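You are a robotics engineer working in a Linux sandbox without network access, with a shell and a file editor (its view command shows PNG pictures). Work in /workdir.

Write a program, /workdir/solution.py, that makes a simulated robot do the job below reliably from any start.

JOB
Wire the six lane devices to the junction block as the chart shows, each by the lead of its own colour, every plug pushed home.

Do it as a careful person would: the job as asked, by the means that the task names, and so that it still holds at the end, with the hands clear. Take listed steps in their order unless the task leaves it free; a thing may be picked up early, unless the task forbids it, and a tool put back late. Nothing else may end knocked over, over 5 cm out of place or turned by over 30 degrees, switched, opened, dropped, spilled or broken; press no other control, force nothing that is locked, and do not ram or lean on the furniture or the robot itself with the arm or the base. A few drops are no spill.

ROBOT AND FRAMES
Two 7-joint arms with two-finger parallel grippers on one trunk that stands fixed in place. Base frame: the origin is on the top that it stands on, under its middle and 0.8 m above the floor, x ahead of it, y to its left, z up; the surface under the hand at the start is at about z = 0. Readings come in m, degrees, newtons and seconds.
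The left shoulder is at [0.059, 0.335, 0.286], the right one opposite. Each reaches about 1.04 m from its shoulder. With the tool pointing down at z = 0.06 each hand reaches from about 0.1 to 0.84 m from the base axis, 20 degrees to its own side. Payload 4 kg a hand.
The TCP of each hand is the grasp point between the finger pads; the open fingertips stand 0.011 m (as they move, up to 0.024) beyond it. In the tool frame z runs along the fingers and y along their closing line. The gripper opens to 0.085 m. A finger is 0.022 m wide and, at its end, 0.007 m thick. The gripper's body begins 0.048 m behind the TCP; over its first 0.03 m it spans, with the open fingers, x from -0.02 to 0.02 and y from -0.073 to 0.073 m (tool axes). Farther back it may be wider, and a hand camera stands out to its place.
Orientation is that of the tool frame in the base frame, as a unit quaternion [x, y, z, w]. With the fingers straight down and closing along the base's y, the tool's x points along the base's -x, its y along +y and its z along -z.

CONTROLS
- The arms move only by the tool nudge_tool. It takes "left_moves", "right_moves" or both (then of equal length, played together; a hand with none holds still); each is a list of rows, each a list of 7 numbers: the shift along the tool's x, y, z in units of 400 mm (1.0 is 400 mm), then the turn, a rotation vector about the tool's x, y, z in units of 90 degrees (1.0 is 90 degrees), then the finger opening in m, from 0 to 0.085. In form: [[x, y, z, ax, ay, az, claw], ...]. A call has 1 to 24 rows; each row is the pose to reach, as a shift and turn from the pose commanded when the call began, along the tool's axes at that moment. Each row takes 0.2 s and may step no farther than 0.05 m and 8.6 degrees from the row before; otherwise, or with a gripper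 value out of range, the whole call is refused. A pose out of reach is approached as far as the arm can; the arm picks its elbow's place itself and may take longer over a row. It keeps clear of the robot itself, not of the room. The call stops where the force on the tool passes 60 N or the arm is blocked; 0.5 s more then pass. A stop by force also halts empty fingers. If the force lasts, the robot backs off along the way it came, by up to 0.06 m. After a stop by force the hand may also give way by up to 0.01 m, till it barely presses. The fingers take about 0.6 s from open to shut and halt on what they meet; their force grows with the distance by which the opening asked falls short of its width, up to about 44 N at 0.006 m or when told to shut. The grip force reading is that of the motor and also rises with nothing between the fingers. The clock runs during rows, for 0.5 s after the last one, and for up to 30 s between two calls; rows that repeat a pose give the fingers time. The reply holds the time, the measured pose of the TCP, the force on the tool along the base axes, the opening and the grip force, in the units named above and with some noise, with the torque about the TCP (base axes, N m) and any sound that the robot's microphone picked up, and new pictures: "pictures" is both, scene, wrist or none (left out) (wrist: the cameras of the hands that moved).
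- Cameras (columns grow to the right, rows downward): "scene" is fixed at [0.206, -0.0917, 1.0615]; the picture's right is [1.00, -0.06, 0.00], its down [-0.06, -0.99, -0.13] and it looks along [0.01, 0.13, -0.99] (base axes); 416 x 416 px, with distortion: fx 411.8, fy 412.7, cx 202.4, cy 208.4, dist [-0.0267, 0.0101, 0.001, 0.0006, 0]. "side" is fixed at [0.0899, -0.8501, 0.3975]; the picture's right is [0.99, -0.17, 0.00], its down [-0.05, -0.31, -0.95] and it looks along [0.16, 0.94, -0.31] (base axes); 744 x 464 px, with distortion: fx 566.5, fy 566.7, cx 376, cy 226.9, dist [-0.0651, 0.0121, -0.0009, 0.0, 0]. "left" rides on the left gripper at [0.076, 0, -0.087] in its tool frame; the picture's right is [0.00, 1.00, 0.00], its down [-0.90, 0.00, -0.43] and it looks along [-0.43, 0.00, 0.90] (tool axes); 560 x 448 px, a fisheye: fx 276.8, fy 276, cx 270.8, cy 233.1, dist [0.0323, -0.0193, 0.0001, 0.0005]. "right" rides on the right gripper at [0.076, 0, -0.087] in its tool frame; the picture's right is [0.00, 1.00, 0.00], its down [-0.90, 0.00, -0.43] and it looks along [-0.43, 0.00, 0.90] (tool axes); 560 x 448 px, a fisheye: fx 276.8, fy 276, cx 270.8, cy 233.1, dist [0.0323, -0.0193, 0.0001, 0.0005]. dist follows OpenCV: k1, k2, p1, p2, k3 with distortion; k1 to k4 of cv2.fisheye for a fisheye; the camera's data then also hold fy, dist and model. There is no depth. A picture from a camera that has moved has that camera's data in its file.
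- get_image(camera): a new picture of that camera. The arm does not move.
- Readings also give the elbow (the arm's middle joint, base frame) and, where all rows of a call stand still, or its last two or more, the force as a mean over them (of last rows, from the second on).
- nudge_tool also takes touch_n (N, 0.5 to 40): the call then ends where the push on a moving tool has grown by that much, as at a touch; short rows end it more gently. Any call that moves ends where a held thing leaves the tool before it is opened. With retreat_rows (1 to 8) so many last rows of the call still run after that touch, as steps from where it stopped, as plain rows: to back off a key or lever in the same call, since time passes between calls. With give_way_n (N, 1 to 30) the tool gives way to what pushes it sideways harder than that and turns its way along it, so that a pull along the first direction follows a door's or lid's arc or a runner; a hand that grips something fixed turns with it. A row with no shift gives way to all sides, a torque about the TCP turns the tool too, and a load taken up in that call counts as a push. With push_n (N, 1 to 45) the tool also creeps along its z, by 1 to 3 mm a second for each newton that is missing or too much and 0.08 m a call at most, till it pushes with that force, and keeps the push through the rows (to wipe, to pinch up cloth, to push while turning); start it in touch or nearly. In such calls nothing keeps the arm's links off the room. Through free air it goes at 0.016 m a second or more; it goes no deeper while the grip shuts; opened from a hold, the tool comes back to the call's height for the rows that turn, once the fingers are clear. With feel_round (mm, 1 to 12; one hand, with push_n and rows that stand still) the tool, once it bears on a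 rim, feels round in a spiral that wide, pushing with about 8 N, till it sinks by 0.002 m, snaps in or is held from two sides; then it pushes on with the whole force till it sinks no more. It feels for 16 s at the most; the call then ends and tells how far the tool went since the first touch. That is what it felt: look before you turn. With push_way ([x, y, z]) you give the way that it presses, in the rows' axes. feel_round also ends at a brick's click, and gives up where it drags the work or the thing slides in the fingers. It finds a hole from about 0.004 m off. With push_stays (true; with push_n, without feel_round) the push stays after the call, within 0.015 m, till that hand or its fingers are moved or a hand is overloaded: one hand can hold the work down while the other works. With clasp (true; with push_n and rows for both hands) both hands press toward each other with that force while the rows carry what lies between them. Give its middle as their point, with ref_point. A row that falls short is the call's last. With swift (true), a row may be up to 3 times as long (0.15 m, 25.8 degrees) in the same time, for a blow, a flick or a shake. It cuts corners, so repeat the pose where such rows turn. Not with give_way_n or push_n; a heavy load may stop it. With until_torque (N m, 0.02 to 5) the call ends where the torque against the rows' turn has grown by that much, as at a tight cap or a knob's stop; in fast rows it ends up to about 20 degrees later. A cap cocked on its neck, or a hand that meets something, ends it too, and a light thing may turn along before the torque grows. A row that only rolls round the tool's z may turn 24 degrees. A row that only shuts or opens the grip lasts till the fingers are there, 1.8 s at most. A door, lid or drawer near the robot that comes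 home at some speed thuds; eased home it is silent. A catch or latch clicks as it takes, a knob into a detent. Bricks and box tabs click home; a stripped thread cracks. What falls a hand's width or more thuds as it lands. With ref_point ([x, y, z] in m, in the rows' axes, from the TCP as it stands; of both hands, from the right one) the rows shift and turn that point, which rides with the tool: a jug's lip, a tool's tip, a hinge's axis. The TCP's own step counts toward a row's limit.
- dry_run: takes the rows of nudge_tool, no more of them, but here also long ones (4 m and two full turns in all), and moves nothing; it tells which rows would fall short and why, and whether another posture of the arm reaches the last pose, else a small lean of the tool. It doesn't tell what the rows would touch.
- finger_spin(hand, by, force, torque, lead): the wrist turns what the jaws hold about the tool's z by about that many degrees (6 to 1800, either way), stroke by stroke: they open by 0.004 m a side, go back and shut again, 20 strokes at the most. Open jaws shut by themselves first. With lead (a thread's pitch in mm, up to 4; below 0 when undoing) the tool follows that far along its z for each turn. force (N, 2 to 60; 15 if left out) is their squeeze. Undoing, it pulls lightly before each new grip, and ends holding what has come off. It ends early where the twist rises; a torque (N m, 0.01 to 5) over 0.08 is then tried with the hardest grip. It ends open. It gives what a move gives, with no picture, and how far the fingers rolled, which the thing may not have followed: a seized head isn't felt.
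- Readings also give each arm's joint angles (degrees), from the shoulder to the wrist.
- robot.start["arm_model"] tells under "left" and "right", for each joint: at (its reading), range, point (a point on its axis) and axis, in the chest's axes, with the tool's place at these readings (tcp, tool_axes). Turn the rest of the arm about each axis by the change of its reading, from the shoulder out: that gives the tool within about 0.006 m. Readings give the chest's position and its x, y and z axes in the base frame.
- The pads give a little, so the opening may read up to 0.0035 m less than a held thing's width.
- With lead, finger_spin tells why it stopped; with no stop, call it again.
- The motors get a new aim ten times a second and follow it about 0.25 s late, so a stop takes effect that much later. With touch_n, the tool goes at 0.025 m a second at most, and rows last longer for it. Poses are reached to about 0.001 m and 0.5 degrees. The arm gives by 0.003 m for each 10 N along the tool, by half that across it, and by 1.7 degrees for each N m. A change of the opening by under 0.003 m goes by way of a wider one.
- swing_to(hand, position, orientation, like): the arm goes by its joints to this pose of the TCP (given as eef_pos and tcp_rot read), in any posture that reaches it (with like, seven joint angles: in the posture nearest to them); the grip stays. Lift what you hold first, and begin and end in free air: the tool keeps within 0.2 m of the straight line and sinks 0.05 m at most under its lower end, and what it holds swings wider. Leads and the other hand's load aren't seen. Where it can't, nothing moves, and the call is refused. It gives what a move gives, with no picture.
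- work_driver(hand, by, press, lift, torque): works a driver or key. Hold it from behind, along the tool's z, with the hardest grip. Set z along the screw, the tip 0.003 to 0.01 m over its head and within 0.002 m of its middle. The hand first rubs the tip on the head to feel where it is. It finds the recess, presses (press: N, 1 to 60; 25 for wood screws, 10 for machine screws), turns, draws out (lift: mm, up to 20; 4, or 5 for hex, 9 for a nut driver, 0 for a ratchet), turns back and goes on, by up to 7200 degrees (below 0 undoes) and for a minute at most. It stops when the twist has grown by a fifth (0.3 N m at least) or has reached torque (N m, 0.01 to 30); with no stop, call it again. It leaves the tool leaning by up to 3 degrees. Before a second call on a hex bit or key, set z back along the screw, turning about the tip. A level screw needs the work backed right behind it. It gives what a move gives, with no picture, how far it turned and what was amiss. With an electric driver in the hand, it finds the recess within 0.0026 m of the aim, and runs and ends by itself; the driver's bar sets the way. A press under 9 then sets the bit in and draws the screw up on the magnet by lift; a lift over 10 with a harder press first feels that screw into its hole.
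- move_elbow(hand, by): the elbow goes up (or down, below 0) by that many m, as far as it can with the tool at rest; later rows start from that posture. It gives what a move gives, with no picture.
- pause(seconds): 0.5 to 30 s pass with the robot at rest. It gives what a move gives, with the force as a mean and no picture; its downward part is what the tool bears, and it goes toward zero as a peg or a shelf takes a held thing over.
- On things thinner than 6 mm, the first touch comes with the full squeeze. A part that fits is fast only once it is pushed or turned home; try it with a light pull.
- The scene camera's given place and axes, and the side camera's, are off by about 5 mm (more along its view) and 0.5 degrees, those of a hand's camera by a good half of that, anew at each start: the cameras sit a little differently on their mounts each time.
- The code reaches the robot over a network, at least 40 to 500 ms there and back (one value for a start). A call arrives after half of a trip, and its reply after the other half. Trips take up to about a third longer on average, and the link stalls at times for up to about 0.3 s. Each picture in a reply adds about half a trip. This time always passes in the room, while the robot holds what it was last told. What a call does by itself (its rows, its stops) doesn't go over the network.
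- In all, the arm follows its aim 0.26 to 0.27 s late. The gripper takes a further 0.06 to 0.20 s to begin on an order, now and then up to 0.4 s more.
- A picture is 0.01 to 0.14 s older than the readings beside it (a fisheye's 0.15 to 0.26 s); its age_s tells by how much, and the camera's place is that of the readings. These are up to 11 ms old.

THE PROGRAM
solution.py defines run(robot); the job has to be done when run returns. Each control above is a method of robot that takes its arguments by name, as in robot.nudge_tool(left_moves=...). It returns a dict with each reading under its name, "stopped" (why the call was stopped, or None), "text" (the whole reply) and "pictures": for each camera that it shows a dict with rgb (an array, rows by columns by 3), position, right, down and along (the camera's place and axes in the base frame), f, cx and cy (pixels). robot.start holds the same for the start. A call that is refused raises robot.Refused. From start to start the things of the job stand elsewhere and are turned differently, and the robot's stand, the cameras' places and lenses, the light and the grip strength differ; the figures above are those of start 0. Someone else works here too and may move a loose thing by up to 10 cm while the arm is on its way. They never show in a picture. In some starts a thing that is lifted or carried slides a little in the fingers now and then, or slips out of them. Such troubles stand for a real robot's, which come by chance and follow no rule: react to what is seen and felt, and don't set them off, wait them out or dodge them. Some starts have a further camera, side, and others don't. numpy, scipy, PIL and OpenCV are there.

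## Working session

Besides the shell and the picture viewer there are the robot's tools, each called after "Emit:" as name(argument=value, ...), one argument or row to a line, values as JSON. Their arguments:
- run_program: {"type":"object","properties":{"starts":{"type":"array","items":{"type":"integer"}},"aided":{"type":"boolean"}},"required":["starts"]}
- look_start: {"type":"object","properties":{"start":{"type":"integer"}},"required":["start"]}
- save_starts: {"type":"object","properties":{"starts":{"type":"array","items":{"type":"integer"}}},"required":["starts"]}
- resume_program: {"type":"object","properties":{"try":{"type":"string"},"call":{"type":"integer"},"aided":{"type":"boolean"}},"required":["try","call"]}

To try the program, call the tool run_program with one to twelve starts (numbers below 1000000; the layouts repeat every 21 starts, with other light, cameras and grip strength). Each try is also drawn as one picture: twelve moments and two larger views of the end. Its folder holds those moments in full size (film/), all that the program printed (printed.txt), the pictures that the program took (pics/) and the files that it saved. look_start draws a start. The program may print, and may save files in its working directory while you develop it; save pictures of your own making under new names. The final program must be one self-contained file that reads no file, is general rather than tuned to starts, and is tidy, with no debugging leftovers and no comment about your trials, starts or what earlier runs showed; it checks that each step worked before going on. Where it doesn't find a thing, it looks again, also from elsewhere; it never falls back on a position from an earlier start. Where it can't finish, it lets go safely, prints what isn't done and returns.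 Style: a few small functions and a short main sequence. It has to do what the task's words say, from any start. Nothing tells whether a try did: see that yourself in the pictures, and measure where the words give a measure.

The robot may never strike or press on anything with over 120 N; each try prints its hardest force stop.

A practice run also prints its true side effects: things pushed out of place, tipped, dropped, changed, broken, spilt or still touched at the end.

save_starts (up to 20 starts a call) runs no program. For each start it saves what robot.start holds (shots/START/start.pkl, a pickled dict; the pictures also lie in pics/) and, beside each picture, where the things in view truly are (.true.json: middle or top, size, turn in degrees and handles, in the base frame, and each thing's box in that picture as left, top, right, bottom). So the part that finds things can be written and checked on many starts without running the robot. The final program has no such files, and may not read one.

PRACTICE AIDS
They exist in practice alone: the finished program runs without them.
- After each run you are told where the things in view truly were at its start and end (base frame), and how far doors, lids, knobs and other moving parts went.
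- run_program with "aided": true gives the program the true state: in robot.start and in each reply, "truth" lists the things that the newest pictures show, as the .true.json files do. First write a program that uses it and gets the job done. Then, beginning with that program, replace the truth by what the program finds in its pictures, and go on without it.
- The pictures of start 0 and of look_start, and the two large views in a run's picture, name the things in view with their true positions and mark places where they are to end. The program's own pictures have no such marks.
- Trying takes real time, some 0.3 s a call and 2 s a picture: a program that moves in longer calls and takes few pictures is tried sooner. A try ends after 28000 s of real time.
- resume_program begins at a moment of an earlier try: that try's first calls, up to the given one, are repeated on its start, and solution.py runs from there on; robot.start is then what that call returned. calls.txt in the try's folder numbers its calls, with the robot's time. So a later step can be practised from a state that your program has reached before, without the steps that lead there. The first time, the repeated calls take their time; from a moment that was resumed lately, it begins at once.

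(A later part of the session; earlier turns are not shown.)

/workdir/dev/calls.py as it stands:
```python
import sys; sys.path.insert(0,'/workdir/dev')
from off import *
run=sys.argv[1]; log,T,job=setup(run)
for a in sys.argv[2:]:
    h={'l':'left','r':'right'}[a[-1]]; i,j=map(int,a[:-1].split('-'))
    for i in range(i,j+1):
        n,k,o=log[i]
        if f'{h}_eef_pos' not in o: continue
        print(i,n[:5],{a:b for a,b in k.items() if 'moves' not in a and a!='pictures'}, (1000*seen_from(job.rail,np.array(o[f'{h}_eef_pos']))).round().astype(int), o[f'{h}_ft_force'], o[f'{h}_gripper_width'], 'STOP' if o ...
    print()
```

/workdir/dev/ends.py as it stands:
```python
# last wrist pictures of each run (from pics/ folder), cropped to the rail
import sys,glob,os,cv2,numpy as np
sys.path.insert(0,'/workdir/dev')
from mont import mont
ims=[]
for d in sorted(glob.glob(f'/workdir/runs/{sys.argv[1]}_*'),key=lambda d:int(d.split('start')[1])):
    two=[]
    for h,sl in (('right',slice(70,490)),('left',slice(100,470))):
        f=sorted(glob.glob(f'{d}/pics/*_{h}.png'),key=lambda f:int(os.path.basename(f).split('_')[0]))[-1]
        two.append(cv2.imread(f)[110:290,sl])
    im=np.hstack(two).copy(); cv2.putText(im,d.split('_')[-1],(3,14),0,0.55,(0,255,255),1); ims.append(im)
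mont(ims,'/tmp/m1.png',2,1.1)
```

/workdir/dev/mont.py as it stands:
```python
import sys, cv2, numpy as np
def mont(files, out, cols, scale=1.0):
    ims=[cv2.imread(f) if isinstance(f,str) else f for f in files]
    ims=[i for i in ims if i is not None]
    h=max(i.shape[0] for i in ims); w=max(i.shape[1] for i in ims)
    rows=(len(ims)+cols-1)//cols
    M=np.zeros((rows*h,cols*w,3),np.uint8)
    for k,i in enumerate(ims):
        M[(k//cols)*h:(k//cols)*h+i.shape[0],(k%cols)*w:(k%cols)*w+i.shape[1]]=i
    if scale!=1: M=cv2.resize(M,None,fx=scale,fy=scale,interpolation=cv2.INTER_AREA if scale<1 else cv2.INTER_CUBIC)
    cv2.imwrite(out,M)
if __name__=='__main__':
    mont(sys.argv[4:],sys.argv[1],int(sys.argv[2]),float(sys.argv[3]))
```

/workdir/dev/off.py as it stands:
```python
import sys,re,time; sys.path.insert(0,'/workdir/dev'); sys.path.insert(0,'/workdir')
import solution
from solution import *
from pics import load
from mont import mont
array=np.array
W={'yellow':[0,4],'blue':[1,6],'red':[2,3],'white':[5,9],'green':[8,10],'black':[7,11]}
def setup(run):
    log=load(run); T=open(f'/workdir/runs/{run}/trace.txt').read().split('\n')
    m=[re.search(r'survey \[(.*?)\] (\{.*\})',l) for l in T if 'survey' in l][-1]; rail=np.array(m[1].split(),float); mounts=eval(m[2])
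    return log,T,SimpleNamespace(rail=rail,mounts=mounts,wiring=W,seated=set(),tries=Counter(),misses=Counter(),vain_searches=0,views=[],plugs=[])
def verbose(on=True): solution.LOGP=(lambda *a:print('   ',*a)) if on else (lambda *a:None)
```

Emit:
run_program(
  starts=[105,106,107,108,110,111,112,113,115,118,119,120],
)

```text
start 105: the program ran to its end; ended at 584 s after 298 calls; force stops 0; side effects: none; picture: runs/018_start105/film.png
truly, at the start (base frame, m): yellow lead middle [0.143, 0.175, 0.003]; yellow plug middle [0.271, 0.19, 0.008], turned -101.0 degrees; yellow plug middle [0.255, 0.111, 0.008], turned -101.0 degrees; blue lead middle [0.227, 0.327, 0.003]; blue plug middle [0.355, 0.316, 0.008], turned -113.0 degrees; blue plug middle [0.323, 0.242, 0.008], turned -113.0 degrees; red lead middle [0.223, 0.1, 0.004]; red plug middle [0.35, 0.078, 0.008], turned -118.0 degrees; red plug middle [0.312, 0.008, 0.008], turned -118.0 degrees; white lead middle [0.143, -0.22, 0.004]; white plug middle [0.275, -0.192, 0.008], turned -97.0 degrees; white plug middle [0.251, -0.285, 0.008], turned -96.0 degrees; green lead middle [0.166, -0.119, 0.003]; green plug middle [0.275, -0.052, 0.008], turned -76.0 degrees; green plug middle [0.295, -0.13, 0.008], turned -75.0 degrees; black lead middle [0.224, -0.294, 0.003]
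truly, at the end (base frame, m): yellow lead middle [0.279, 0.139, 0.015]; yellow plug middle [0.383, 0.27, 0.03], turned -90.0 degrees; yellow plug middle [0.383, 0.011, 0.03], turned -90.0 degrees; blue lead middle [0.278, 0.069, 0.017]; blue plug middle [0.383, 0.199, 0.03], turned -89.0 degrees; blue plug middle [0.383, -0.057, 0.03], turned -90.0 degrees; red lead middle [0.262, 0.088, 0.013]; red plug middle [0.383, 0.13, 0.03], turned -90.0 degrees; red plug middle [0.383, 0.045, 0.03], turned -90.0 degrees; white lead middle [0.299, -0.147, 0.021]; white plug middle [0.382, -0.024, 0.029], turned -88.0 degrees; white plug middle [0.382, -0.21, 0.03], turned -89.0 degrees; green lead middle [0.271, -0.188, 0.013]; green plug middle [0.383, -0.125, 0.03], turned -90.0 degrees; green plug middle [0.383, -0.28, 0.03], turned -90.0 degrees; black lead middle [0.291, -0.201, 0.014]
END 12 13
All six leads are wired as the chart shows.
real time 824 cpu 90

start 106: the program ran to its end; ended at 586 s after 285 calls; force stops 0; side effects: none; picture: runs/018_start106/film.png
truly, at the start (base frame, m): yellow lead middle [0.23, 0.188, 0.003]; yellow plug middle [0.348, 0.238, 0.008], turned -85.0 degrees; yellow plug middle [0.355, 0.159, 0.008], turned -85.0 degrees; blue lead middle [0.28, 0.338, 0.003]; blue plug middle [0.405, 0.366, 0.008], turned -96.0 degrees; blue plug middle [0.397, 0.286, 0.008], turned -96.0 degrees; red lead middle [0.209, 0.077, 0.003]; red plug middle [0.335, 0.102, 0.008], turned -97.0 degrees; red plug middle [0.325, 0.023, 0.008], turned -97.0 degrees; white lead middle [0.2, -0.216, 0.003]; white plug middle [0.307, -0.145, 0.008], turned -74.0 degrees; white plug middle [0.328, -0.222, 0.008], turned -74.0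 degrees; green lead middle [0.286, -0.082, 0.003]; green plug middle [0.408, -0.04, 0.008], turned -89.0 degrees; green plug middle [0.409, -0.12, 0.008], turned -89.0 degrees; black lead middle [0.243, -0.407, 0.003]
truly, at the end (base frame, m): yellow lead middle [0.33, 0.195, 0.015]; yellow plug middle [0.432, 0.321, 0.03], turned -93.0 degrees; yellow plug middle [0.433, 0.062, 0.03], turned -92.0 degrees; blue lead middle [0.328, 0.121, 0.018]; blue plug middle [0.433, 0.25, 0.03], turned -90.0 degrees; blue plug middle [0.433, -0.007, 0.03], turned -90.0 degrees; red lead middle [0.312, 0.136, 0.012]; red plug middle [0.432, 0.18, 0.03], turned -90.0 degrees; red plug middle [0.433, 0.095, 0.03], turned -90.0 degrees; white lead middle [0.321, -0.085, 0.014]; white plug middle [0.433, 0.027, 0.03], turned -89.0 degrees; white plug middle [0.433, -0.16, 0.03], turned -90.0 degrees; green lead middle [0.32, -0.128, 0.013]; green plug middle [0.433, -0.075, 0.03], turned -90.0 degrees; green plug middle [0.433, -0.23, 0.03], turned -90.0 degrees; black lead middle [0.329, -0.17, 0.016]
END 12 12
All six leads are wired as the chart shows.
real time 768 cpu 78

start 107: the program ran to its end; ended at 624 s after 320 calls; force stops 0; side effects: none; picture: runs/018_start107/film.png
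truly, at the start (base frame, m): yellow lead middle [0.146, 0.186, 0.005]; yellow plug middle [0.276, 0.183, 0.008], turned -108.0 degrees; yellow plug middle [0.247, 0.109, 0.008], turned -110.0 degrees; blue lead middle [0.156, 0.238, 0.003]; blue plug middle [0.262, 0.307, 0.008], turned -77.0 degrees; blue plug middle [0.286, 0.23, 0.008], turned -74.0 degrees; red lead middle [0.15, -0.018, 0.003]; red plug middle [0.278, -0.02, 0.008], turned -109.0 degrees; red plug middle [0.252, -0.096, 0.008], turned -109.0 degrees; white lead middle [0.109, -0.187, 0.003]; white plug middle [0.236, -0.167, 0.008], turned -99.0 degrees; white plug middle [0.223, -0.246, 0.008], turned -99.0 degrees; green lead middle [0.224, -0.134, 0.006]; green plug middle [0.335, -0.081, 0.008], turned -79.0 degrees; green plug middle [0.35, -0.16, 0.008], turned -79.0 degrees; black lead middle [0.217, -0.349, 0.003]
truly, at the end (base frame, m): yellow lead middle [0.279, 0.14, 0.013]; yellow plug middle [0.383, 0.27, 0.029], turned -90.0 degrees; yellow plug middle [0.383, 0.011, 0.03], turned -91.0 degrees; blue lead middle [0.278, 0.072, 0.019]; blue plug middle [0.383, 0.2, 0.03], turned -90.0 degrees; blue plug middle [0.383, -0.057, 0.03], turned -90.0 degrees; red lead middle [0.262, 0.089, 0.014]; red plug middle [0.383, 0.13, 0.03], turned -90.0 degrees; red plug middle [0.383, 0.045, 0.03], turned -90.0 degrees; white lead middle [0.268, -0.12, 0.011]; white plug middle [0.383, -0.023, 0.03], turned -89.0 degrees; white plug middle [0.383, -0.21, 0.03], turned -90.0 degrees; green lead middle [0.333, -0.132, 0.024]; green plug middle [0.383, -0.125, 0.03], turned -91.0 degrees; green plug middle [0.383, -0.279, 0.03], turned -92.0 degrees; black lead middle [0.279, -0.221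, 0.015]
END 12 15
All six leads are wired as the chart shows.
real time 798 cpu 89

start 108: the program ran to its end; ended at 638 s after 307 calls; force stops 0; side effects: none; picture: runs/018_start108/film.png
truly, at the start (base frame, m): yellow lead middle [0.166, 0.122, 0.003]; yellow plug middle [0.281, 0.179, 0.008], turned -82.0 degrees; yellow plug middle [0.292, 0.099, 0.008], turned -82.0 degrees; blue lead middle [0.207, 0.362, 0.003]; blue plug middle [0.335, 0.35, 0.008], turned -113.0 degrees; blue plug middle [0.303, 0.277, 0.008], turned -113.0 degrees; red lead middle [0.198, 0.008, 0.003]; red plug middle [0.315, 0.062, 0.008], turned -84.0 degrees; red plug middle [0.324, -0.018, 0.008], turned -84.0 degrees; white lead middle [0.22, -0.259, 0.004]; white plug middle [0.332, -0.184, 0.008], turned -75.0 degrees; white plug middle [0.342, -0.267, 0.009], turned -70.0 degrees; green lead middle [0.199, -0.093, 0.003]; green plug middle [0.324, -0.062, 0.008], turned -94.0 degrees; green plug middle [0.318, -0.141, 0.008], turned -94.0 degrees; black lead middle [0.221, -0.286, 0.005]
truly, at the end (base frame, m): yellow lead middle [0.279, 0.139, 0.015]; yellow plug middle [0.383, 0.27, 0.03], turned -90.0 degrees; yellow plug middle [0.383, 0.011, 0.03], turned -90.0 degrees; blue lead middle [0.278, 0.066, 0.017]; blue plug middle [0.383, 0.199, 0.03], turned -88.0 degrees; blue plug middle [0.382, -0.056, 0.03], turned -93.0 degrees; red lead middle [0.262, 0.09, 0.012]; red plug middle [0.383, 0.13, 0.03], turned -90.0 degrees; red plug middle [0.383, 0.045, 0.03], turned -91.0 degrees; white lead middle [0.272, -0.136, 0.015]; white plug middle [0.383, -0.023, 0.03], turned -91.0 degrees; white plug middle [0.383, -0.21,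 0.03], turned -90.0 degrees; green lead middle [0.269, -0.181, 0.014]; green plug middle [0.383, -0.125, 0.03], turned -90.0 degrees; green plug middle [0.382, -0.28, 0.029], turned -91.0 degrees; black lead middle [0.279, -0.219, 0.018]
END 12 13
All six leads are wired as the chart shows.
real time 802 cpu 80

start 110: the program ran to its end; ended at 779 s after 333 calls; force stops 0; side effects: none; picture: runs/018_start110/film.png
truly, at the start (base frame, m): yellow lead middle [0.171, 0.057, 0.003]; yellow plug middle [0.299, 0.043, 0.008], turned -114.0 degrees; yellow plug middle [0.266, -0.03, 0.008], turned -114.0 degrees; blue lead middle [0.196, 0.189, 0.003]; blue plug middle [0.304, 0.258, 0.008], turned -75.0 degrees; blue plug middle [0.324, 0.181, 0.008], turned -75.0 degrees; red lead middle [0.278, 0.007, 0.007]; red plug middle [0.391, 0.058, 0.008], turned -81.0 degrees; red plug middle [0.403, -0.021, 0.008], turned -81.0 degrees; white lead middle [0.122, -0.188, 0.003]; white plug middle [0.245, -0.151, 0.008], turned -91.0 degrees; white plug middle [0.244, -0.231, 0.008], turned -91.0 degrees; green lead middle [0.272, -0.146, 0.003]; green plug middle [0.399, -0.099, 0.008], turned -99.0 degrees; green plug middle [0.387, -0.178, 0.008], turned -99.0 degrees; black lead middle [0.278, -0.302, 0.003]
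truly, at the end (base frame, m): yellow lead middle [0.33, 0.084, 0.015]; yellow plug middle [0.433, 0.219, 0.03], turned -88.0 degrees; yellow plug middle [0.433, -0.039, 0.03], turned -91.0 degrees; blue lead middle [0.333, 0.037, 0.016]; blue plug middle [0.433, 0.15, 0.029], turned -90.0 degrees; blue plug middle [0.432, -0.107, 0.029], turned -91.0 degrees; red lead middle [0.347, 0.072, 0.029]; red plug middle [0.432, 0.08, 0.03], turned 90.0 degrees; red plug middle [0.433, -0.005, 0.03], turned -91.0 degrees; white lead middle [0.318, -0.164, 0.011]; white plug middle [0.433, -0.073, 0.03], turned -91.0 degrees; white plug middle [0.432, -0.26, 0.029], turned -90.0 degrees; green lead middle [0.317, -0.267, 0.014]; green plug middle [0.433, -0.175, 0.03], turned -90.0 degrees; green plug middle [0.433, -0.33, 0.03], turned -90.0 degrees; black lead middle [0.329, -0.271, 0.015]
END 12 15
All six leads are wired as the chart shows.
real time 945 cpu 92

start 111: the program ran to its end; ended at 536 s after 279 calls; force stops 0; side effects: none; picture: runs/018_start111/film.png
truly, at the start (base frame, m): yellow lead middle [0.142, 0.041, 0.003]; yellow plug middle [0.253, 0.105, 0.008], turned -78.0 degrees; yellow plug middle [0.27, 0.026, 0.008], turned -78.0 degrees; blue lead middle [0.263, 0.196, 0.003]; blue plug middle [0.348, 0.292, 0.008], turned -60.0 degrees; blue plug middle [0.388, 0.222, 0.008], turned -60.0 degrees; red lead middle [0.195, -0.062, 0.003]; red plug middle [0.318, -0.03, 0.008], turned -93.0 degrees; red plug middle [0.315, -0.11, 0.008], turned -94.0 degrees; white lead middle [0.231, -0.228, 0.003]; white plug middle [0.355, -0.195, 0.008], turned -93.0 degrees; white plug middle [0.351, -0.275, 0.008], turned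 -93.0 degrees; green lead middle [0.226, -0.098, 0.004]; green plug middle [0.352, -0.068, 0.008], turned -95.0 degrees; green plug middle [0.345, -0.148, 0.008], turned -95.0 degrees; black lead middle [0.256, -0.374, 0.003]
truly, at the end (base frame, m): yellow lead middle [0.346, 0.156, 0.014]; yellow plug middle [0.433, 0.27, 0.03], turned 59.0 degrees; yellow plug middle [0.433, 0.011, 0.03], turned -91.0 degrees; blue lead middle [0.328, 0.072, 0.015]; blue plug middle [0.433, 0.2, 0.03], turned -90.0 degrees; blue plug middle [0.432, -0.056, 0.03], turned -93.0 degrees; red lead middle [0.339, 0.031, 0.016]; red plug middle [0.433, 0.13, 0.03], turned -89.0 degrees; red plug middle [0.433, 0.045, 0.03], turned -89.0 degrees; white lead middle [0.318, -0.118, 0.014]; white plug middle [0.433, -0.023, 0.03], turned -90.0 degrees; white plug middle [0.433, -0.21, 0.03], turned -90.0 degrees; green lead middle [0.353, -0.143, 0.02]; green plug middle [0.433, -0.125, 0.03], turned -90.0 degrees; green plug middle [0.433, -0.28, 0.03], turned -91.0 degrees; black lead middle [0.329, -0.219, 0.016]
END 12 12
All six leads are wired as the chart shows.
real time 739 cpu 75

start 112: the program ran to its end; ended at 597 s after 277 calls; force stops 0; side effects: none; picture: runs/018_start112/film.png
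truly, at the start (base frame, m): yellow lead middle [0.173, 0.166, 0.003]; yellow plug middle [0.288, 0.222, 0.008], turned -82.0 degrees; yellow plug middle [0.3, 0.143, 0.008], turned -82.0 degrees; blue lead middle [0.272, 0.28, 0.003]; blue plug middle [0.364, 0.37, 0.008], turned -64.0 degrees; blue plug middle [0.399, 0.298, 0.008], turned -64.0 degrees; red lead middle [0.194, -0.01, 0.004]; red plug middle [0.315, 0.034, 0.008], turned -87.0 degrees; red plug middle [0.318, -0.046, 0.008], turned -89.0 degrees; white lead middle [0.248, -0.209, 0.003]; white plug middle [0.355, -0.137, 0.008], turned -74.0 degrees; white plug middle [0.377, -0.214, 0.008], turned -74.0 degrees; green lead middle [0.266, -0.069, 0.003]; green plug middle [0.377, -0.005, 0.008], turned -81.0 degrees; green plug middle [0.393, -0.083, 0.008], turned -80.0 degrees; black lead middle [0.209, -0.336, 0.003]
truly, at the end (base frame, m): yellow lead middle [0.329, 0.19, 0.013]; yellow plug middle [0.433, 0.32, 0.03], turned -90.0 degrees; yellow plug middle [0.433, 0.061, 0.03], turned -91.0 degrees; blue lead middle [0.329, 0.123, 0.015]; blue plug middle [0.433, 0.25, 0.03], turned -90.0 degrees; blue plug middle [0.433, -0.007, 0.03], turned -90.0 degrees; red lead middle [0.312, 0.139, 0.014]; red plug middle [0.433, 0.18, 0.03], turned -90.0 degrees; red plug middle [0.432, 0.095, 0.031], turned -90.0 degrees; white lead middle [0.318, -0.068, 0.014]; white plug middle [0.433, 0.027, 0.03], turned -90.0 degrees; white plug middle [0.433, -0.16, 0.03], turned -90.0 degrees; green lead middle [0.315, -0.151, 0.012]; green plug middle [0.433, -0.075, 0.03], turned -90.0 degrees; green plug middle [0.433, -0.23, 0.03], turned -90.0 degrees; black lead middle [0.329, -0.17, 0.018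]
END 12 12
All six leads are wired as the chart shows.
real time 769 cpu 76

start 113: the program ran to its end; ended at 615 s after 291 calls; force stops 0; side effects: none; picture: runs/018_start113/film.png
truly, at the start (base frame, m): yellow lead middle [0.176, 0.02, 0.003]; yellow plug middle [0.302, 0.05, 0.008], turned -95.0 degrees; yellow plug middle [0.294, -0.029, 0.008], turned -94.0 degrees; blue lead middle [0.106, 0.107, 0.003]; blue plug middle [0.204, 0.187, 0.008], turned -66.0 degrees; blue plug middle [0.235, 0.113, 0.008], turned -72.0 degrees; red lead middle [0.206, -0.026, 0.004]; red plug middle [0.328, 0.013, 0.008], turned -90.0 degrees; red plug middle [0.328, -0.068, 0.008], turned -90.0 degrees; white lead middle [0.099, -0.141, 0.003]; white plug middle [0.227, -0.154, 0.008], turned -114.0 degrees; white plug middle [0.194, -0.227, 0.008], turned -114.0 degrees; green lead middle [0.208, -0.247, 0.003]; green plug middle [0.312, -0.171, 0.008], turned -72.0 degrees; green plug middle [0.337, -0.247, 0.008], turned -72.0 degrees; black lead middle [0.229, -0.473, 0.003]
truly, at the end (base frame, m): yellow lead middle [0.282, 0.077, 0.015]; yellow plug middle [0.383, 0.22, 0.03], turned -90.0 degrees; yellow plug middle [0.383, -0.039, 0.03], turned -90.0 degrees; blue lead middle [0.28, 0.033, 0.018]; blue plug middle [0.383, 0.15, 0.03], turned -90.0 degrees; blue plug middle [0.383, -0.107, 0.03], turned -91.0 degrees; red lead middle [0.262, 0.042, 0.012]; red plug middle [0.383, 0.08, 0.029], turned -90.0 degrees; red plug middle [0.383, -0.004, 0.03], turned -91.0 degrees; white lead middle [0.268, -0.166, 0.014]; white plug middle [0.383, -0.072, 0.03], turned -92.0 degrees; white plug middle [0.383, -0.26, 0.03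], turned -90.0 degrees; green lead middle [0.265, -0.253, 0.012]; green plug middle [0.383, -0.175, 0.03], turned -90.0 degrees; green plug middle [0.383, -0.33, 0.03], turned -90.0 degrees; black lead middle [0.278, -0.271, 0.017]
END 12 13
All six leads are wired as the chart shows.
real time 750 cpu 80

start 115: the program ran to its end; ended at 570 s after 280 calls; force stops 0; side effects: none; picture: runs/018_start115/film.png
truly, at the start (base frame, m): yellow lead middle [0.229, 0.122, 0.004]; yellow plug middle [0.358, 0.126, 0.008], turned -104.0 degrees; yellow plug middle [0.334, 0.051, 0.008], turned -107.0 degrees; blue lead middle [0.308, 0.135, 0.003]; blue plug middle [0.41, 0.206, 0.008], turned -81.0 degrees; blue plug middle [0.441, 0.129, 0.008], turned -73.0 degrees; red lead middle [0.326, -0.018, 0.003]; red plug middle [0.448, 0.021, 0.008], turned -90.0 degrees; red plug middle [0.448, -0.059, 0.008], turned -90.0 degrees; white lead middle [0.291, -0.29, 0.003]; white plug middle [0.409, -0.239, 0.008], turned -85.0 degrees; white plug middle [0.416, -0.319, 0.008], turned -85.0 degrees; green lead middle [0.266, -0.15, 0.003]; green plug middle [0.389, -0.114, 0.008], turned -92.0 degrees; green plug middle [0.387, -0.194, 0.008], turned -92.0 degrees; black lead middle [0.273, -0.452, 0.003]
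truly, at the end (base frame, m): yellow lead middle [0.381, 0.084, 0.015]; yellow plug middle [0.483, 0.22, 0.03], turned -90.0 degrees; yellow plug middle [0.483, -0.039, 0.03], turned -91.0 degrees; blue lead middle [0.383, 0.039, 0.018]; blue plug middle [0.483, 0.149, 0.03], turned -88.0 degrees; blue plug middle [0.483, -0.107, 0.03], turned -91.0 degrees; red lead middle [0.376, 0.064, 0.012]; red plug middle [0.483, 0.08, 0.03], turned -90.0 degrees; red plug middle [0.483, -0.005, 0.03], turned -90.0 degrees; white lead middle [0.372, -0.185, 0.015]; white plug middle [0.483, -0.073, 0.03], turned -91.0 degrees; white plug middle [0.483, -0.26, 0.03], turned -90.0 degrees; green lead middle [0.37, -0.232, 0.014]; green plug middle [0.483, -0.175, 0.03], turned -89.0 degrees; green plug middle [0.483, -0.33, 0.03], turned -90.0 degrees; black lead middle [0.378, -0.27, 0.018]
END 12 12
All six leads are wired as the chart shows.
real time 778 cpu 77

start 118: the program ran to its end; ended at 690 s after 296 calls; force stops 0; side effects: none; picture: runs/018_start118/film.png
truly, at the start (base frame, m): yellow lead middle [0.253, 0.075, 0.003]; yellow plug middle [0.37, 0.128, 0.008], turned -84.0 degrees; yellow plug middle [0.379, 0.049, 0.008], turned -84.0 degrees; blue lead middle [0.205, 0.288, 0.003]; blue plug middle [0.328, 0.253, 0.008], turned -124.0 degrees; blue plug middle [0.284, 0.186, 0.008], turned -124.0 degrees; red lead middle [0.207, -0.044, 0.003]; red plug middle [0.323, 0.012, 0.008], turned -83.0 degrees; red plug middle [0.334, -0.068, 0.008], turned -83.0 degrees; white lead middle [0.152, -0.179, 0.004]; white plug middle [0.281, -0.161, 0.008], turned -99.0 degrees; white plug middle [0.264, -0.24, 0.008], turned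 -100.0 degrees; green lead middle [0.269, -0.161, 0.003]; green plug middle [0.39, -0.119, 0.008], turned -89.0 degrees; green plug middle [0.392, -0.199, 0.008], turned -89.0 degrees; black lead middle [0.22, -0.412, 0.003]
truly, at the end (base frame, m): yellow lead middle [0.332, 0.084, 0.015]; yellow plug middle [0.433, 0.22, 0.03], turned -90.0 degrees; yellow plug middle [0.433, -0.039, 0.03], turned -91.0 degrees; blue lead middle [0.329, 0.029, 0.016]; blue plug middle [0.433, 0.15, 0.03], turned -90.0 degrees; blue plug middle [0.433, -0.107, 0.03], turned -90.0 degrees; red lead middle [0.312, 0.036, 0.015]; red plug middle [0.433, 0.08, 0.03], turned -90.0 degrees; red plug middle [0.433, -0.005, 0.03], turned -90.0 degrees; white lead middle [0.321, -0.183, 0.013]; white plug middle [0.433, -0.073, 0.03], turned -90.0 degrees; white plug middle [0.433, -0.26, 0.03], turned -90.0 degrees; green lead middle [0.321, -0.225, 0.015]; green plug middle [0.433, -0.175, 0.03], turned -90.0 degrees; green plug middle [0.433, -0.33, 0.03], turned -90.0 degrees; black lead middle [0.328, -0.27, 0.018]
END 12 13
All six leads are wired as the chart shows.
real time 841 cpu 84

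start 119: the program ran to its end; ended at 567 s after 282 calls; force stops 0; side effects: none; picture: runs/018_start119/film.png
truly, at the start (base frame, m): yellow lead middle [0.295, 0.143, 0.009]; yellow plug middle [0.396, 0.184, 0.008], turned -73.0 degrees; yellow plug middle [0.42, 0.107, 0.008], turned -73.0 degrees; blue lead middle [0.206, 0.226, 0.004]; blue plug middle [0.334, 0.234, 0.008], turned -104.0 degrees; blue plug middle [0.315, 0.157, 0.008], turned -105.0 degrees; red lead middle [0.268, 0.027, 0.003]; red plug middle [0.391, 0.063, 0.008], turned -92.0 degrees; red plug middle [0.389, -0.017, 0.008], turned -92.0 degrees; white lead middle [0.315, -0.266, 0.003]; white plug middle [0.415, -0.186, 0.008], turned -68.0 degrees; white plug middle [0.444, -0.26, 0.008], turned -68.0 degrees; green lead middle [0.304, -0.092, 0.003]; green plug middle [0.427, -0.058, 0.008], turned -93.0 degrees; green plug middle [0.424, -0.138, 0.008], turned -93.0 degrees; black lead middle [0.244, -0.429, 0.003]
truly, at the end (base frame, m): yellow lead middle [0.382, 0.148, 0.017]; yellow plug middle [0.483, 0.27, 0.03], turned -90.0 degrees; yellow plug middle [0.483, 0.011, 0.029], turned -90.0 degrees; blue lead middle [0.378, 0.072, 0.017]; blue plug middle [0.483, 0.2, 0.03], turned -90.0 degrees; blue plug middle [0.482, -0.056, 0.03], turned -92.0 degrees; red lead middle [0.362, 0.09, 0.012]; red plug middle [0.483, 0.13, 0.029], turned -90.0 degrees; red plug middle [0.483, 0.045, 0.029], turned -90.0 degrees; white lead middle [0.371, -0.136, 0.014]; white plug middle [0.483, -0.023, 0.03], turned -89.0 degrees; white plug middle [0.483, -0.21, 0.03], turned -90.0 degrees; green lead middle [0.37, -0.181, 0.014]; green plug middle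 [0.482, -0.126, 0.03], turned -88.0 degrees; green plug middle [0.482, -0.28, 0.029], turned -90.0 degrees; black lead middle [0.378, -0.221, 0.017]
END 12 12
All six leads are wired as the chart shows.
real time 725 cpu 78

start 120: the program ran to its end; ended at 563 s after 277 calls; force stops 0; side effects: none; picture: runs/018_start120/film.png
truly, at the start (base frame, m): yellow lead middle [0.214, 0.165, 0.004]; yellow plug middle [0.342, 0.158, 0.008], turned -112.0 degrees; yellow plug middle [0.313, 0.083, 0.008], turned -110.0 degrees; blue lead middle [0.253, 0.398, 0.003]; blue plug middle [0.373, 0.352, 0.008], turned -129.0 degrees; blue plug middle [0.322, 0.29, 0.008], turned -129.0 degrees; red lead middle [0.294, 0.084, 0.003]; red plug middle [0.42, 0.105, 0.008], turned -98.0 degrees; red plug middle [0.409, 0.026, 0.008], turned -98.0 degrees; white lead middle [0.315, -0.19, 0.003]; white plug middle [0.433, -0.14, 0.008], turned -85.0 degrees; white plug middle [0.441, -0.22, 0.008], turned -85.0 degrees; green lead middle [0.267, -0.062, 0.003]; green plug middle [0.39, -0.024, 0.008], turned -91.0 degrees; green plug middle [0.389, -0.104, 0.008], turned -91.0 degrees; black lead middle [0.23, -0.338, 0.003]
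truly, at the end (base frame, m): yellow lead middle [0.381, 0.179, 0.015]; yellow plug middle [0.483, 0.32, 0.03], turned -89.0 degrees; yellow plug middle [0.483, 0.061, 0.03], turned -91.0 degrees; blue lead middle [0.381, 0.135, 0.018]; blue plug middle [0.483, 0.25, 0.03], turned -90.0 degrees; blue plug middle [0.483, -0.007, 0.03], turned -90.0 degrees; red lead middle [0.363, 0.132, 0.012]; red plug middle [0.483, 0.18, 0.03], turned -90.0 degrees; red plug middle [0.483, 0.095, 0.03], turned -90.0 degrees; white lead middle [0.372, -0.087, 0.015]; white plug middle [0.483, 0.027, 0.03], turned -91.0 degrees; white plug middle [0.483, -0.16, 0.03], turned -90.0 degrees; green lead middle [0.369, -0.133, 0.014]; green plug middle [0.483, -0.075, 0.03], turned -89.0 degrees; green plug middle [0.483, -0.23, 0.03], turned -91.0 degrees; black lead middle [0.378, -0.171, 0.018]
END 12 12
All six leads are wired as the chart shows.
real time 776 cpu 82
```

```bash
cd /workdir; cp -r src src_v7; sh dev/tr.sh $(ls runs | grep ^018) | grep -E '^==|MISS|STOP|FELT|HEARD|push' | cut -c1-500; python3 dev/ends.py 018
```

```text
== 018_start105
54 >>> white 9 | 56 grip Grip(hand='right', lean=-12, flip=0) | 59 entry [0. 0.] 0.024 Grip(hand='right', lean=-12, flip=0) | 63 lay down [ 0.3217 -0.4086  0.0322] 0.0 | 68 MISS
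181 >>> green 8 | 185 hover [] [ 0.0009 -0.0011 -0.0183] [0.72] | 186 entry [-0.024  0.   ] 0.024  | 203 STOP (right hand): touch
== 018_start106
259 >>> blue 1 | 264 entry [-0.048 -0.   ] 0.024  | 268 STOP (left hand): touch | 269 pick [-0.0029 -0.0058  0.0002] 0.0161 [-2.5 -0.1 -0.6] | 285 END 12 12 | 
== 018_start107
10 >>> white 9 | 12 grip Grip(hand='right', lean=-24, flip=0) | 15 entry [0. 0.] 0.024 Grip(hand='right', lean=-24, flip=0) | 19 lay down [ 0.318  -0.2323  0.0324] 0.0 | 24 MISS
224 >>> blue 6 | 226 grip Grip(hand='left', lean=-12, flip=0) | 229 entry [0. 0.] 0.024 Grip(hand='left', lean=-12, flip=0) | 233 lay down [0.3138 0.0877 0.0322] 0.0 | 236 STOP (left hand): touch | 238 MISS
260 >>> blue 1 | 262 grip Grip(hand='left', lean=-12, flip=0) | 265 entry [0. 0.] 0.024 Grip(hand='left', lean=-12, flip=0) | 269 lay down [0.3218 0.1997 0.0322] 0.0 | 274 MISS
== 018_start108
163 >>> black 11 | 165 grip Grip(hand='right', lean=-12, flip=0) | 168 entry [0. 0.] 0.024 Grip(hand='right', lean=-12, flip=0) | 173 lay down [ 0.3221 -0.4073  0.0322] 0.0 | 178 MISS
270 >>> yellow 0 | 275 entry [0.043 0.021] 0.0  | 299 push [-0.0205 -0.0517  0.0521] [-0.9 -0.3  0. ] None | 305 FELT 7 True | 307 END 12 13 | 
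== 018_start110
10 >>> white 9 | 15 entry [0.012 0.   ] 0.024  | 21 lay down [ 0.3116 -0.2177  0.031 ] 0.0 | 26 MISS
140 >>> red 2 | 145 entry [-0.088 -0.001] 0.024 behind 0.088  | 148 pick [-0.0006 -0.0009  0.0012] 0.0026 [ 0.3  0.4 -0.8] | 148 lay down [0.272  0.0864 0.031 ] 0.088 | 155 MISS
223 >>> white 9 | 225 grip Grip(hand='right', lean=-12, flip=0) | 228 entry [0. 0.] 0.024 Grip(hand='right', lean=-12, flip=0) | 232 lay down [ 0.3482 -0.2497  0.0322] 0.0 | 237 MISS
== 018_start111
== 018_start112
== 018_start113
164 >>> blue 1 | 166 grip Grip(hand='left', lean=-24, flip=0) | 169 entry [0. 0.] 0.024 Grip(hand='left', lean=-24, flip=0) | 174 lay down [0.2789 0.1742 0.0324] 0.0 | 179 MISS
== 018_start115
== 018_start118
74 >>> white 9 | 84 lay down [ 0.32  -0.274  0.031] 0.0 | 89 MISS
== 018_start119
== 018_start120
```

View /tmp/m1.png

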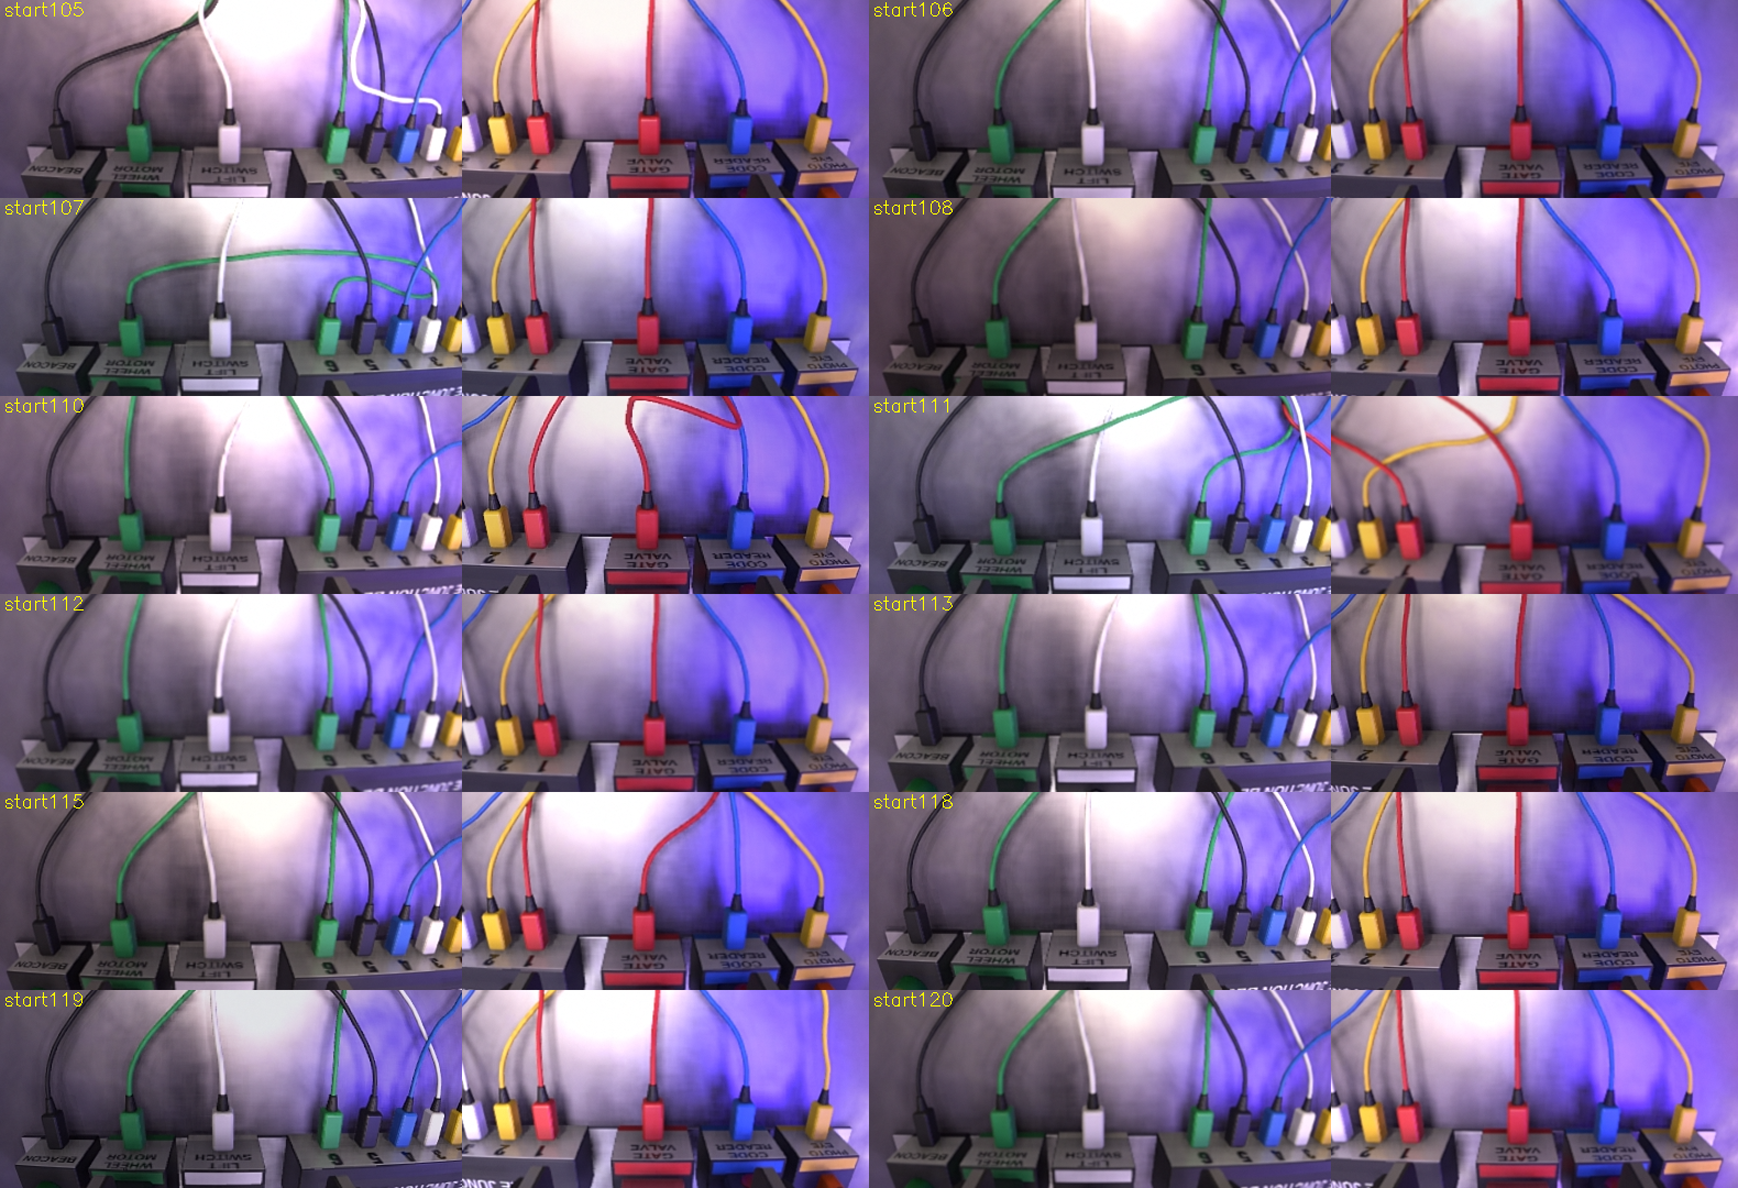

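```bash
cd /workdir; python3 dev/calls.py 018_start110 16-26r; python3 dev/calls.py 018_start118 80-89r; sed -n '/^\[\(1[0-9]\|2[0-6]\) /p' runs/018_start110/trace.txt | cut -c1-220; sed -n '/^\[\(7[4-9]\|8[0-9]\) /p' runs/018_start118/trace.txt | cut -c1-220
```

```text
16 nudge {} [ -51 -301  172] [-0.7, 0.6, 0.5] 0.0852  
17 nudge {} [ -51 -301  172] [0.2, -0.5, 0.0] 0.0852  
18 nudge {'touch_n': 6} [ -51 -301  172] [0.0, 0.0, 0.1] 0.0852  
19 nudge {'touch_n': 5} [ -51 -301  172] [0.4, 0.1, 0.0] 0.0852  
20 nudge {} [ -51 -301  172] [0.1, -0.5, -0.5] 0.0852  
21 nudge {'touch_n': 5} [ -51 -301  172] [0.1, -0.2, 0.0] 0.0852  
22 nudge {'touch_n': 5} [ -51 -301  172] [0.7, -0.2, -0.9] 0.0852  
23 nudge {'touch_n': 5} [ -51 -301  172] [0.2, 0.2, -0.3] 0.0852  
24 nudge {'touch_n': 4} [ -51 -301  172] [-0.1, -0.6, 0.3] 0.0852  
25 nudge {} [ -51 -301  172] [-0.5, 0.5, 0.6] 0.0852  
26 nudge {'touch_n': 3} [ -51 -301  172] [-0.2, 0.1, 0.5] 0.0852  

80 nudge {} [ -48 -301  170] [-0.3, -0.2, -0.3] 0.085  
81 nudge {} [ -48 -301  170] [0.1, -0.3, 0.0] 0.085  
82 nudge {'touch_n': 6} [ -48 -301  170] [0.5, -0.5, 0.8] 0.085  
83 nudge {} [ -48 -301  170] [-0.2, 0.0, 0.5] 0.085  
84 nudge {'touch_n': 5} [ -48 -301  170] [-0.4, 0.7, 0.6] 0.085  
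85 nudge {'touch_n': 5} [ -48 -301  170] [-0.2, 0.4, -1.0] 0.085  
86 nudge {'touch_n': 5} [ -48 -301  170] [0.4, 0.0, -0.7] 0.085  
87 nudge {'touch_n': 4} [ -48 -301  170] [-0.8, -0.7, 0.9] 0.085  
88 nudge {} [ -48 -301  170] [0.3, 0.6, 0.0] 0.085  
89 nudge {'touch_n': 3} [ -48 -301  170] [0.0, -0.2, -0.2] 0.085  

[10 42s] plugs red(393,58,9)95 yel(267,-29,-23)95 red(404,-21,9)95 gre(401,-100,-14)93 whi(246,-152,-2)93 bla(407,-289,-12)93 whi(244,-232,-3)92 gre(388,-178,-9)92 yel(299,45,-21)87 bla(390,-367,-13)75 blu(326,181,16)75 
[10 42s] costs red2:3.10 yel4:5.25 red3:3.13 gre8:6.00 whi5:4.68 bla7:3.47 whi9:2.85 gre10:3.65 yel0:2.87 bla11:3.01 blu6:6.63 blu1:3.22
[10 42s] >>> white 9
[12 50s] grip Grip(hand='left', lean=0, flip=0)
[14 55s] hover [([0.2454, -0.2309, 0.008, -0.4983, 0.0], 0.79), ([0.2456, -0.231, 0.008, -0.4972, 0.0], 0.78), ([0.2456, -0.2309, 0.008, -0.2142, 0.0], 0.78)] [0.0012 0.0007 2.4865] [0.81]
[14 55s] straight 17 best [9] misses 0
[15 55s] entry [0.012 0.   ] 0.024 behind 0 Grip(hand='left', lean=0, flip=0)
[18 63s] down [0.0019 0.0023 0.001 ] [-0.2  0.   0.4]
[20 66s] pick [0.0014 0.0022 0.0013] 0.0159 [0.6 0.7 1.6]
[21 67s] lay down [ 0.3116 -0.2177  0.031 ] 0.0
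[26 83s] MISS
[74 188s] plugs yel(374,129,25)95 whi(282,-162,-10)94 gre(393,-199,1)93 gre(392,-120,-0)93 whi(266,-240,-16)91 bla(349,-394,-9)76 blu(285,185,-35)71 bla(335,-472,-10)71 blu(329,252,-33)67
[74 188s] costs yel0:1.50 whi5:1.91 gre10:1.75 gre8:2.95 whi9:1.27 bla7:3.31 blu6:2.46 bla11:1.75 blu1:3.16
[74 188s] >>> white 9
[76 196s] grip Grip(hand='left', lean=0, flip=0)
[78 200s] hover [([0.2654, -0.2393, 0.008, -9.8359, 0.0], 0.81), ([0.2655, -0.2394, 0.008, -10.0721, 0.0], 0.81), ([0.2653, -0.2393, 0.008, -10.0905, 0.0], 0.81)] [-0.0003  0.0011  5.8691] [0.81]
[78 200s] straight 0 best [0] misses 0
[79 200s] entry [0. 0.] 0.024 behind 0 Grip(hand='left', lean=0, flip=0)
[82 207s] down [ 0.0005 -0.0008  0.0002] [ 0.8 -0.3  0.7]
[83 209s] pick [ 0.0004 -0.0009  0.0007] 0.016 [-0.1  1.  -0.3]
[84 211s] lay down [ 0.32  -0.274  0.031] 0.0
[89 227s] MISS
```

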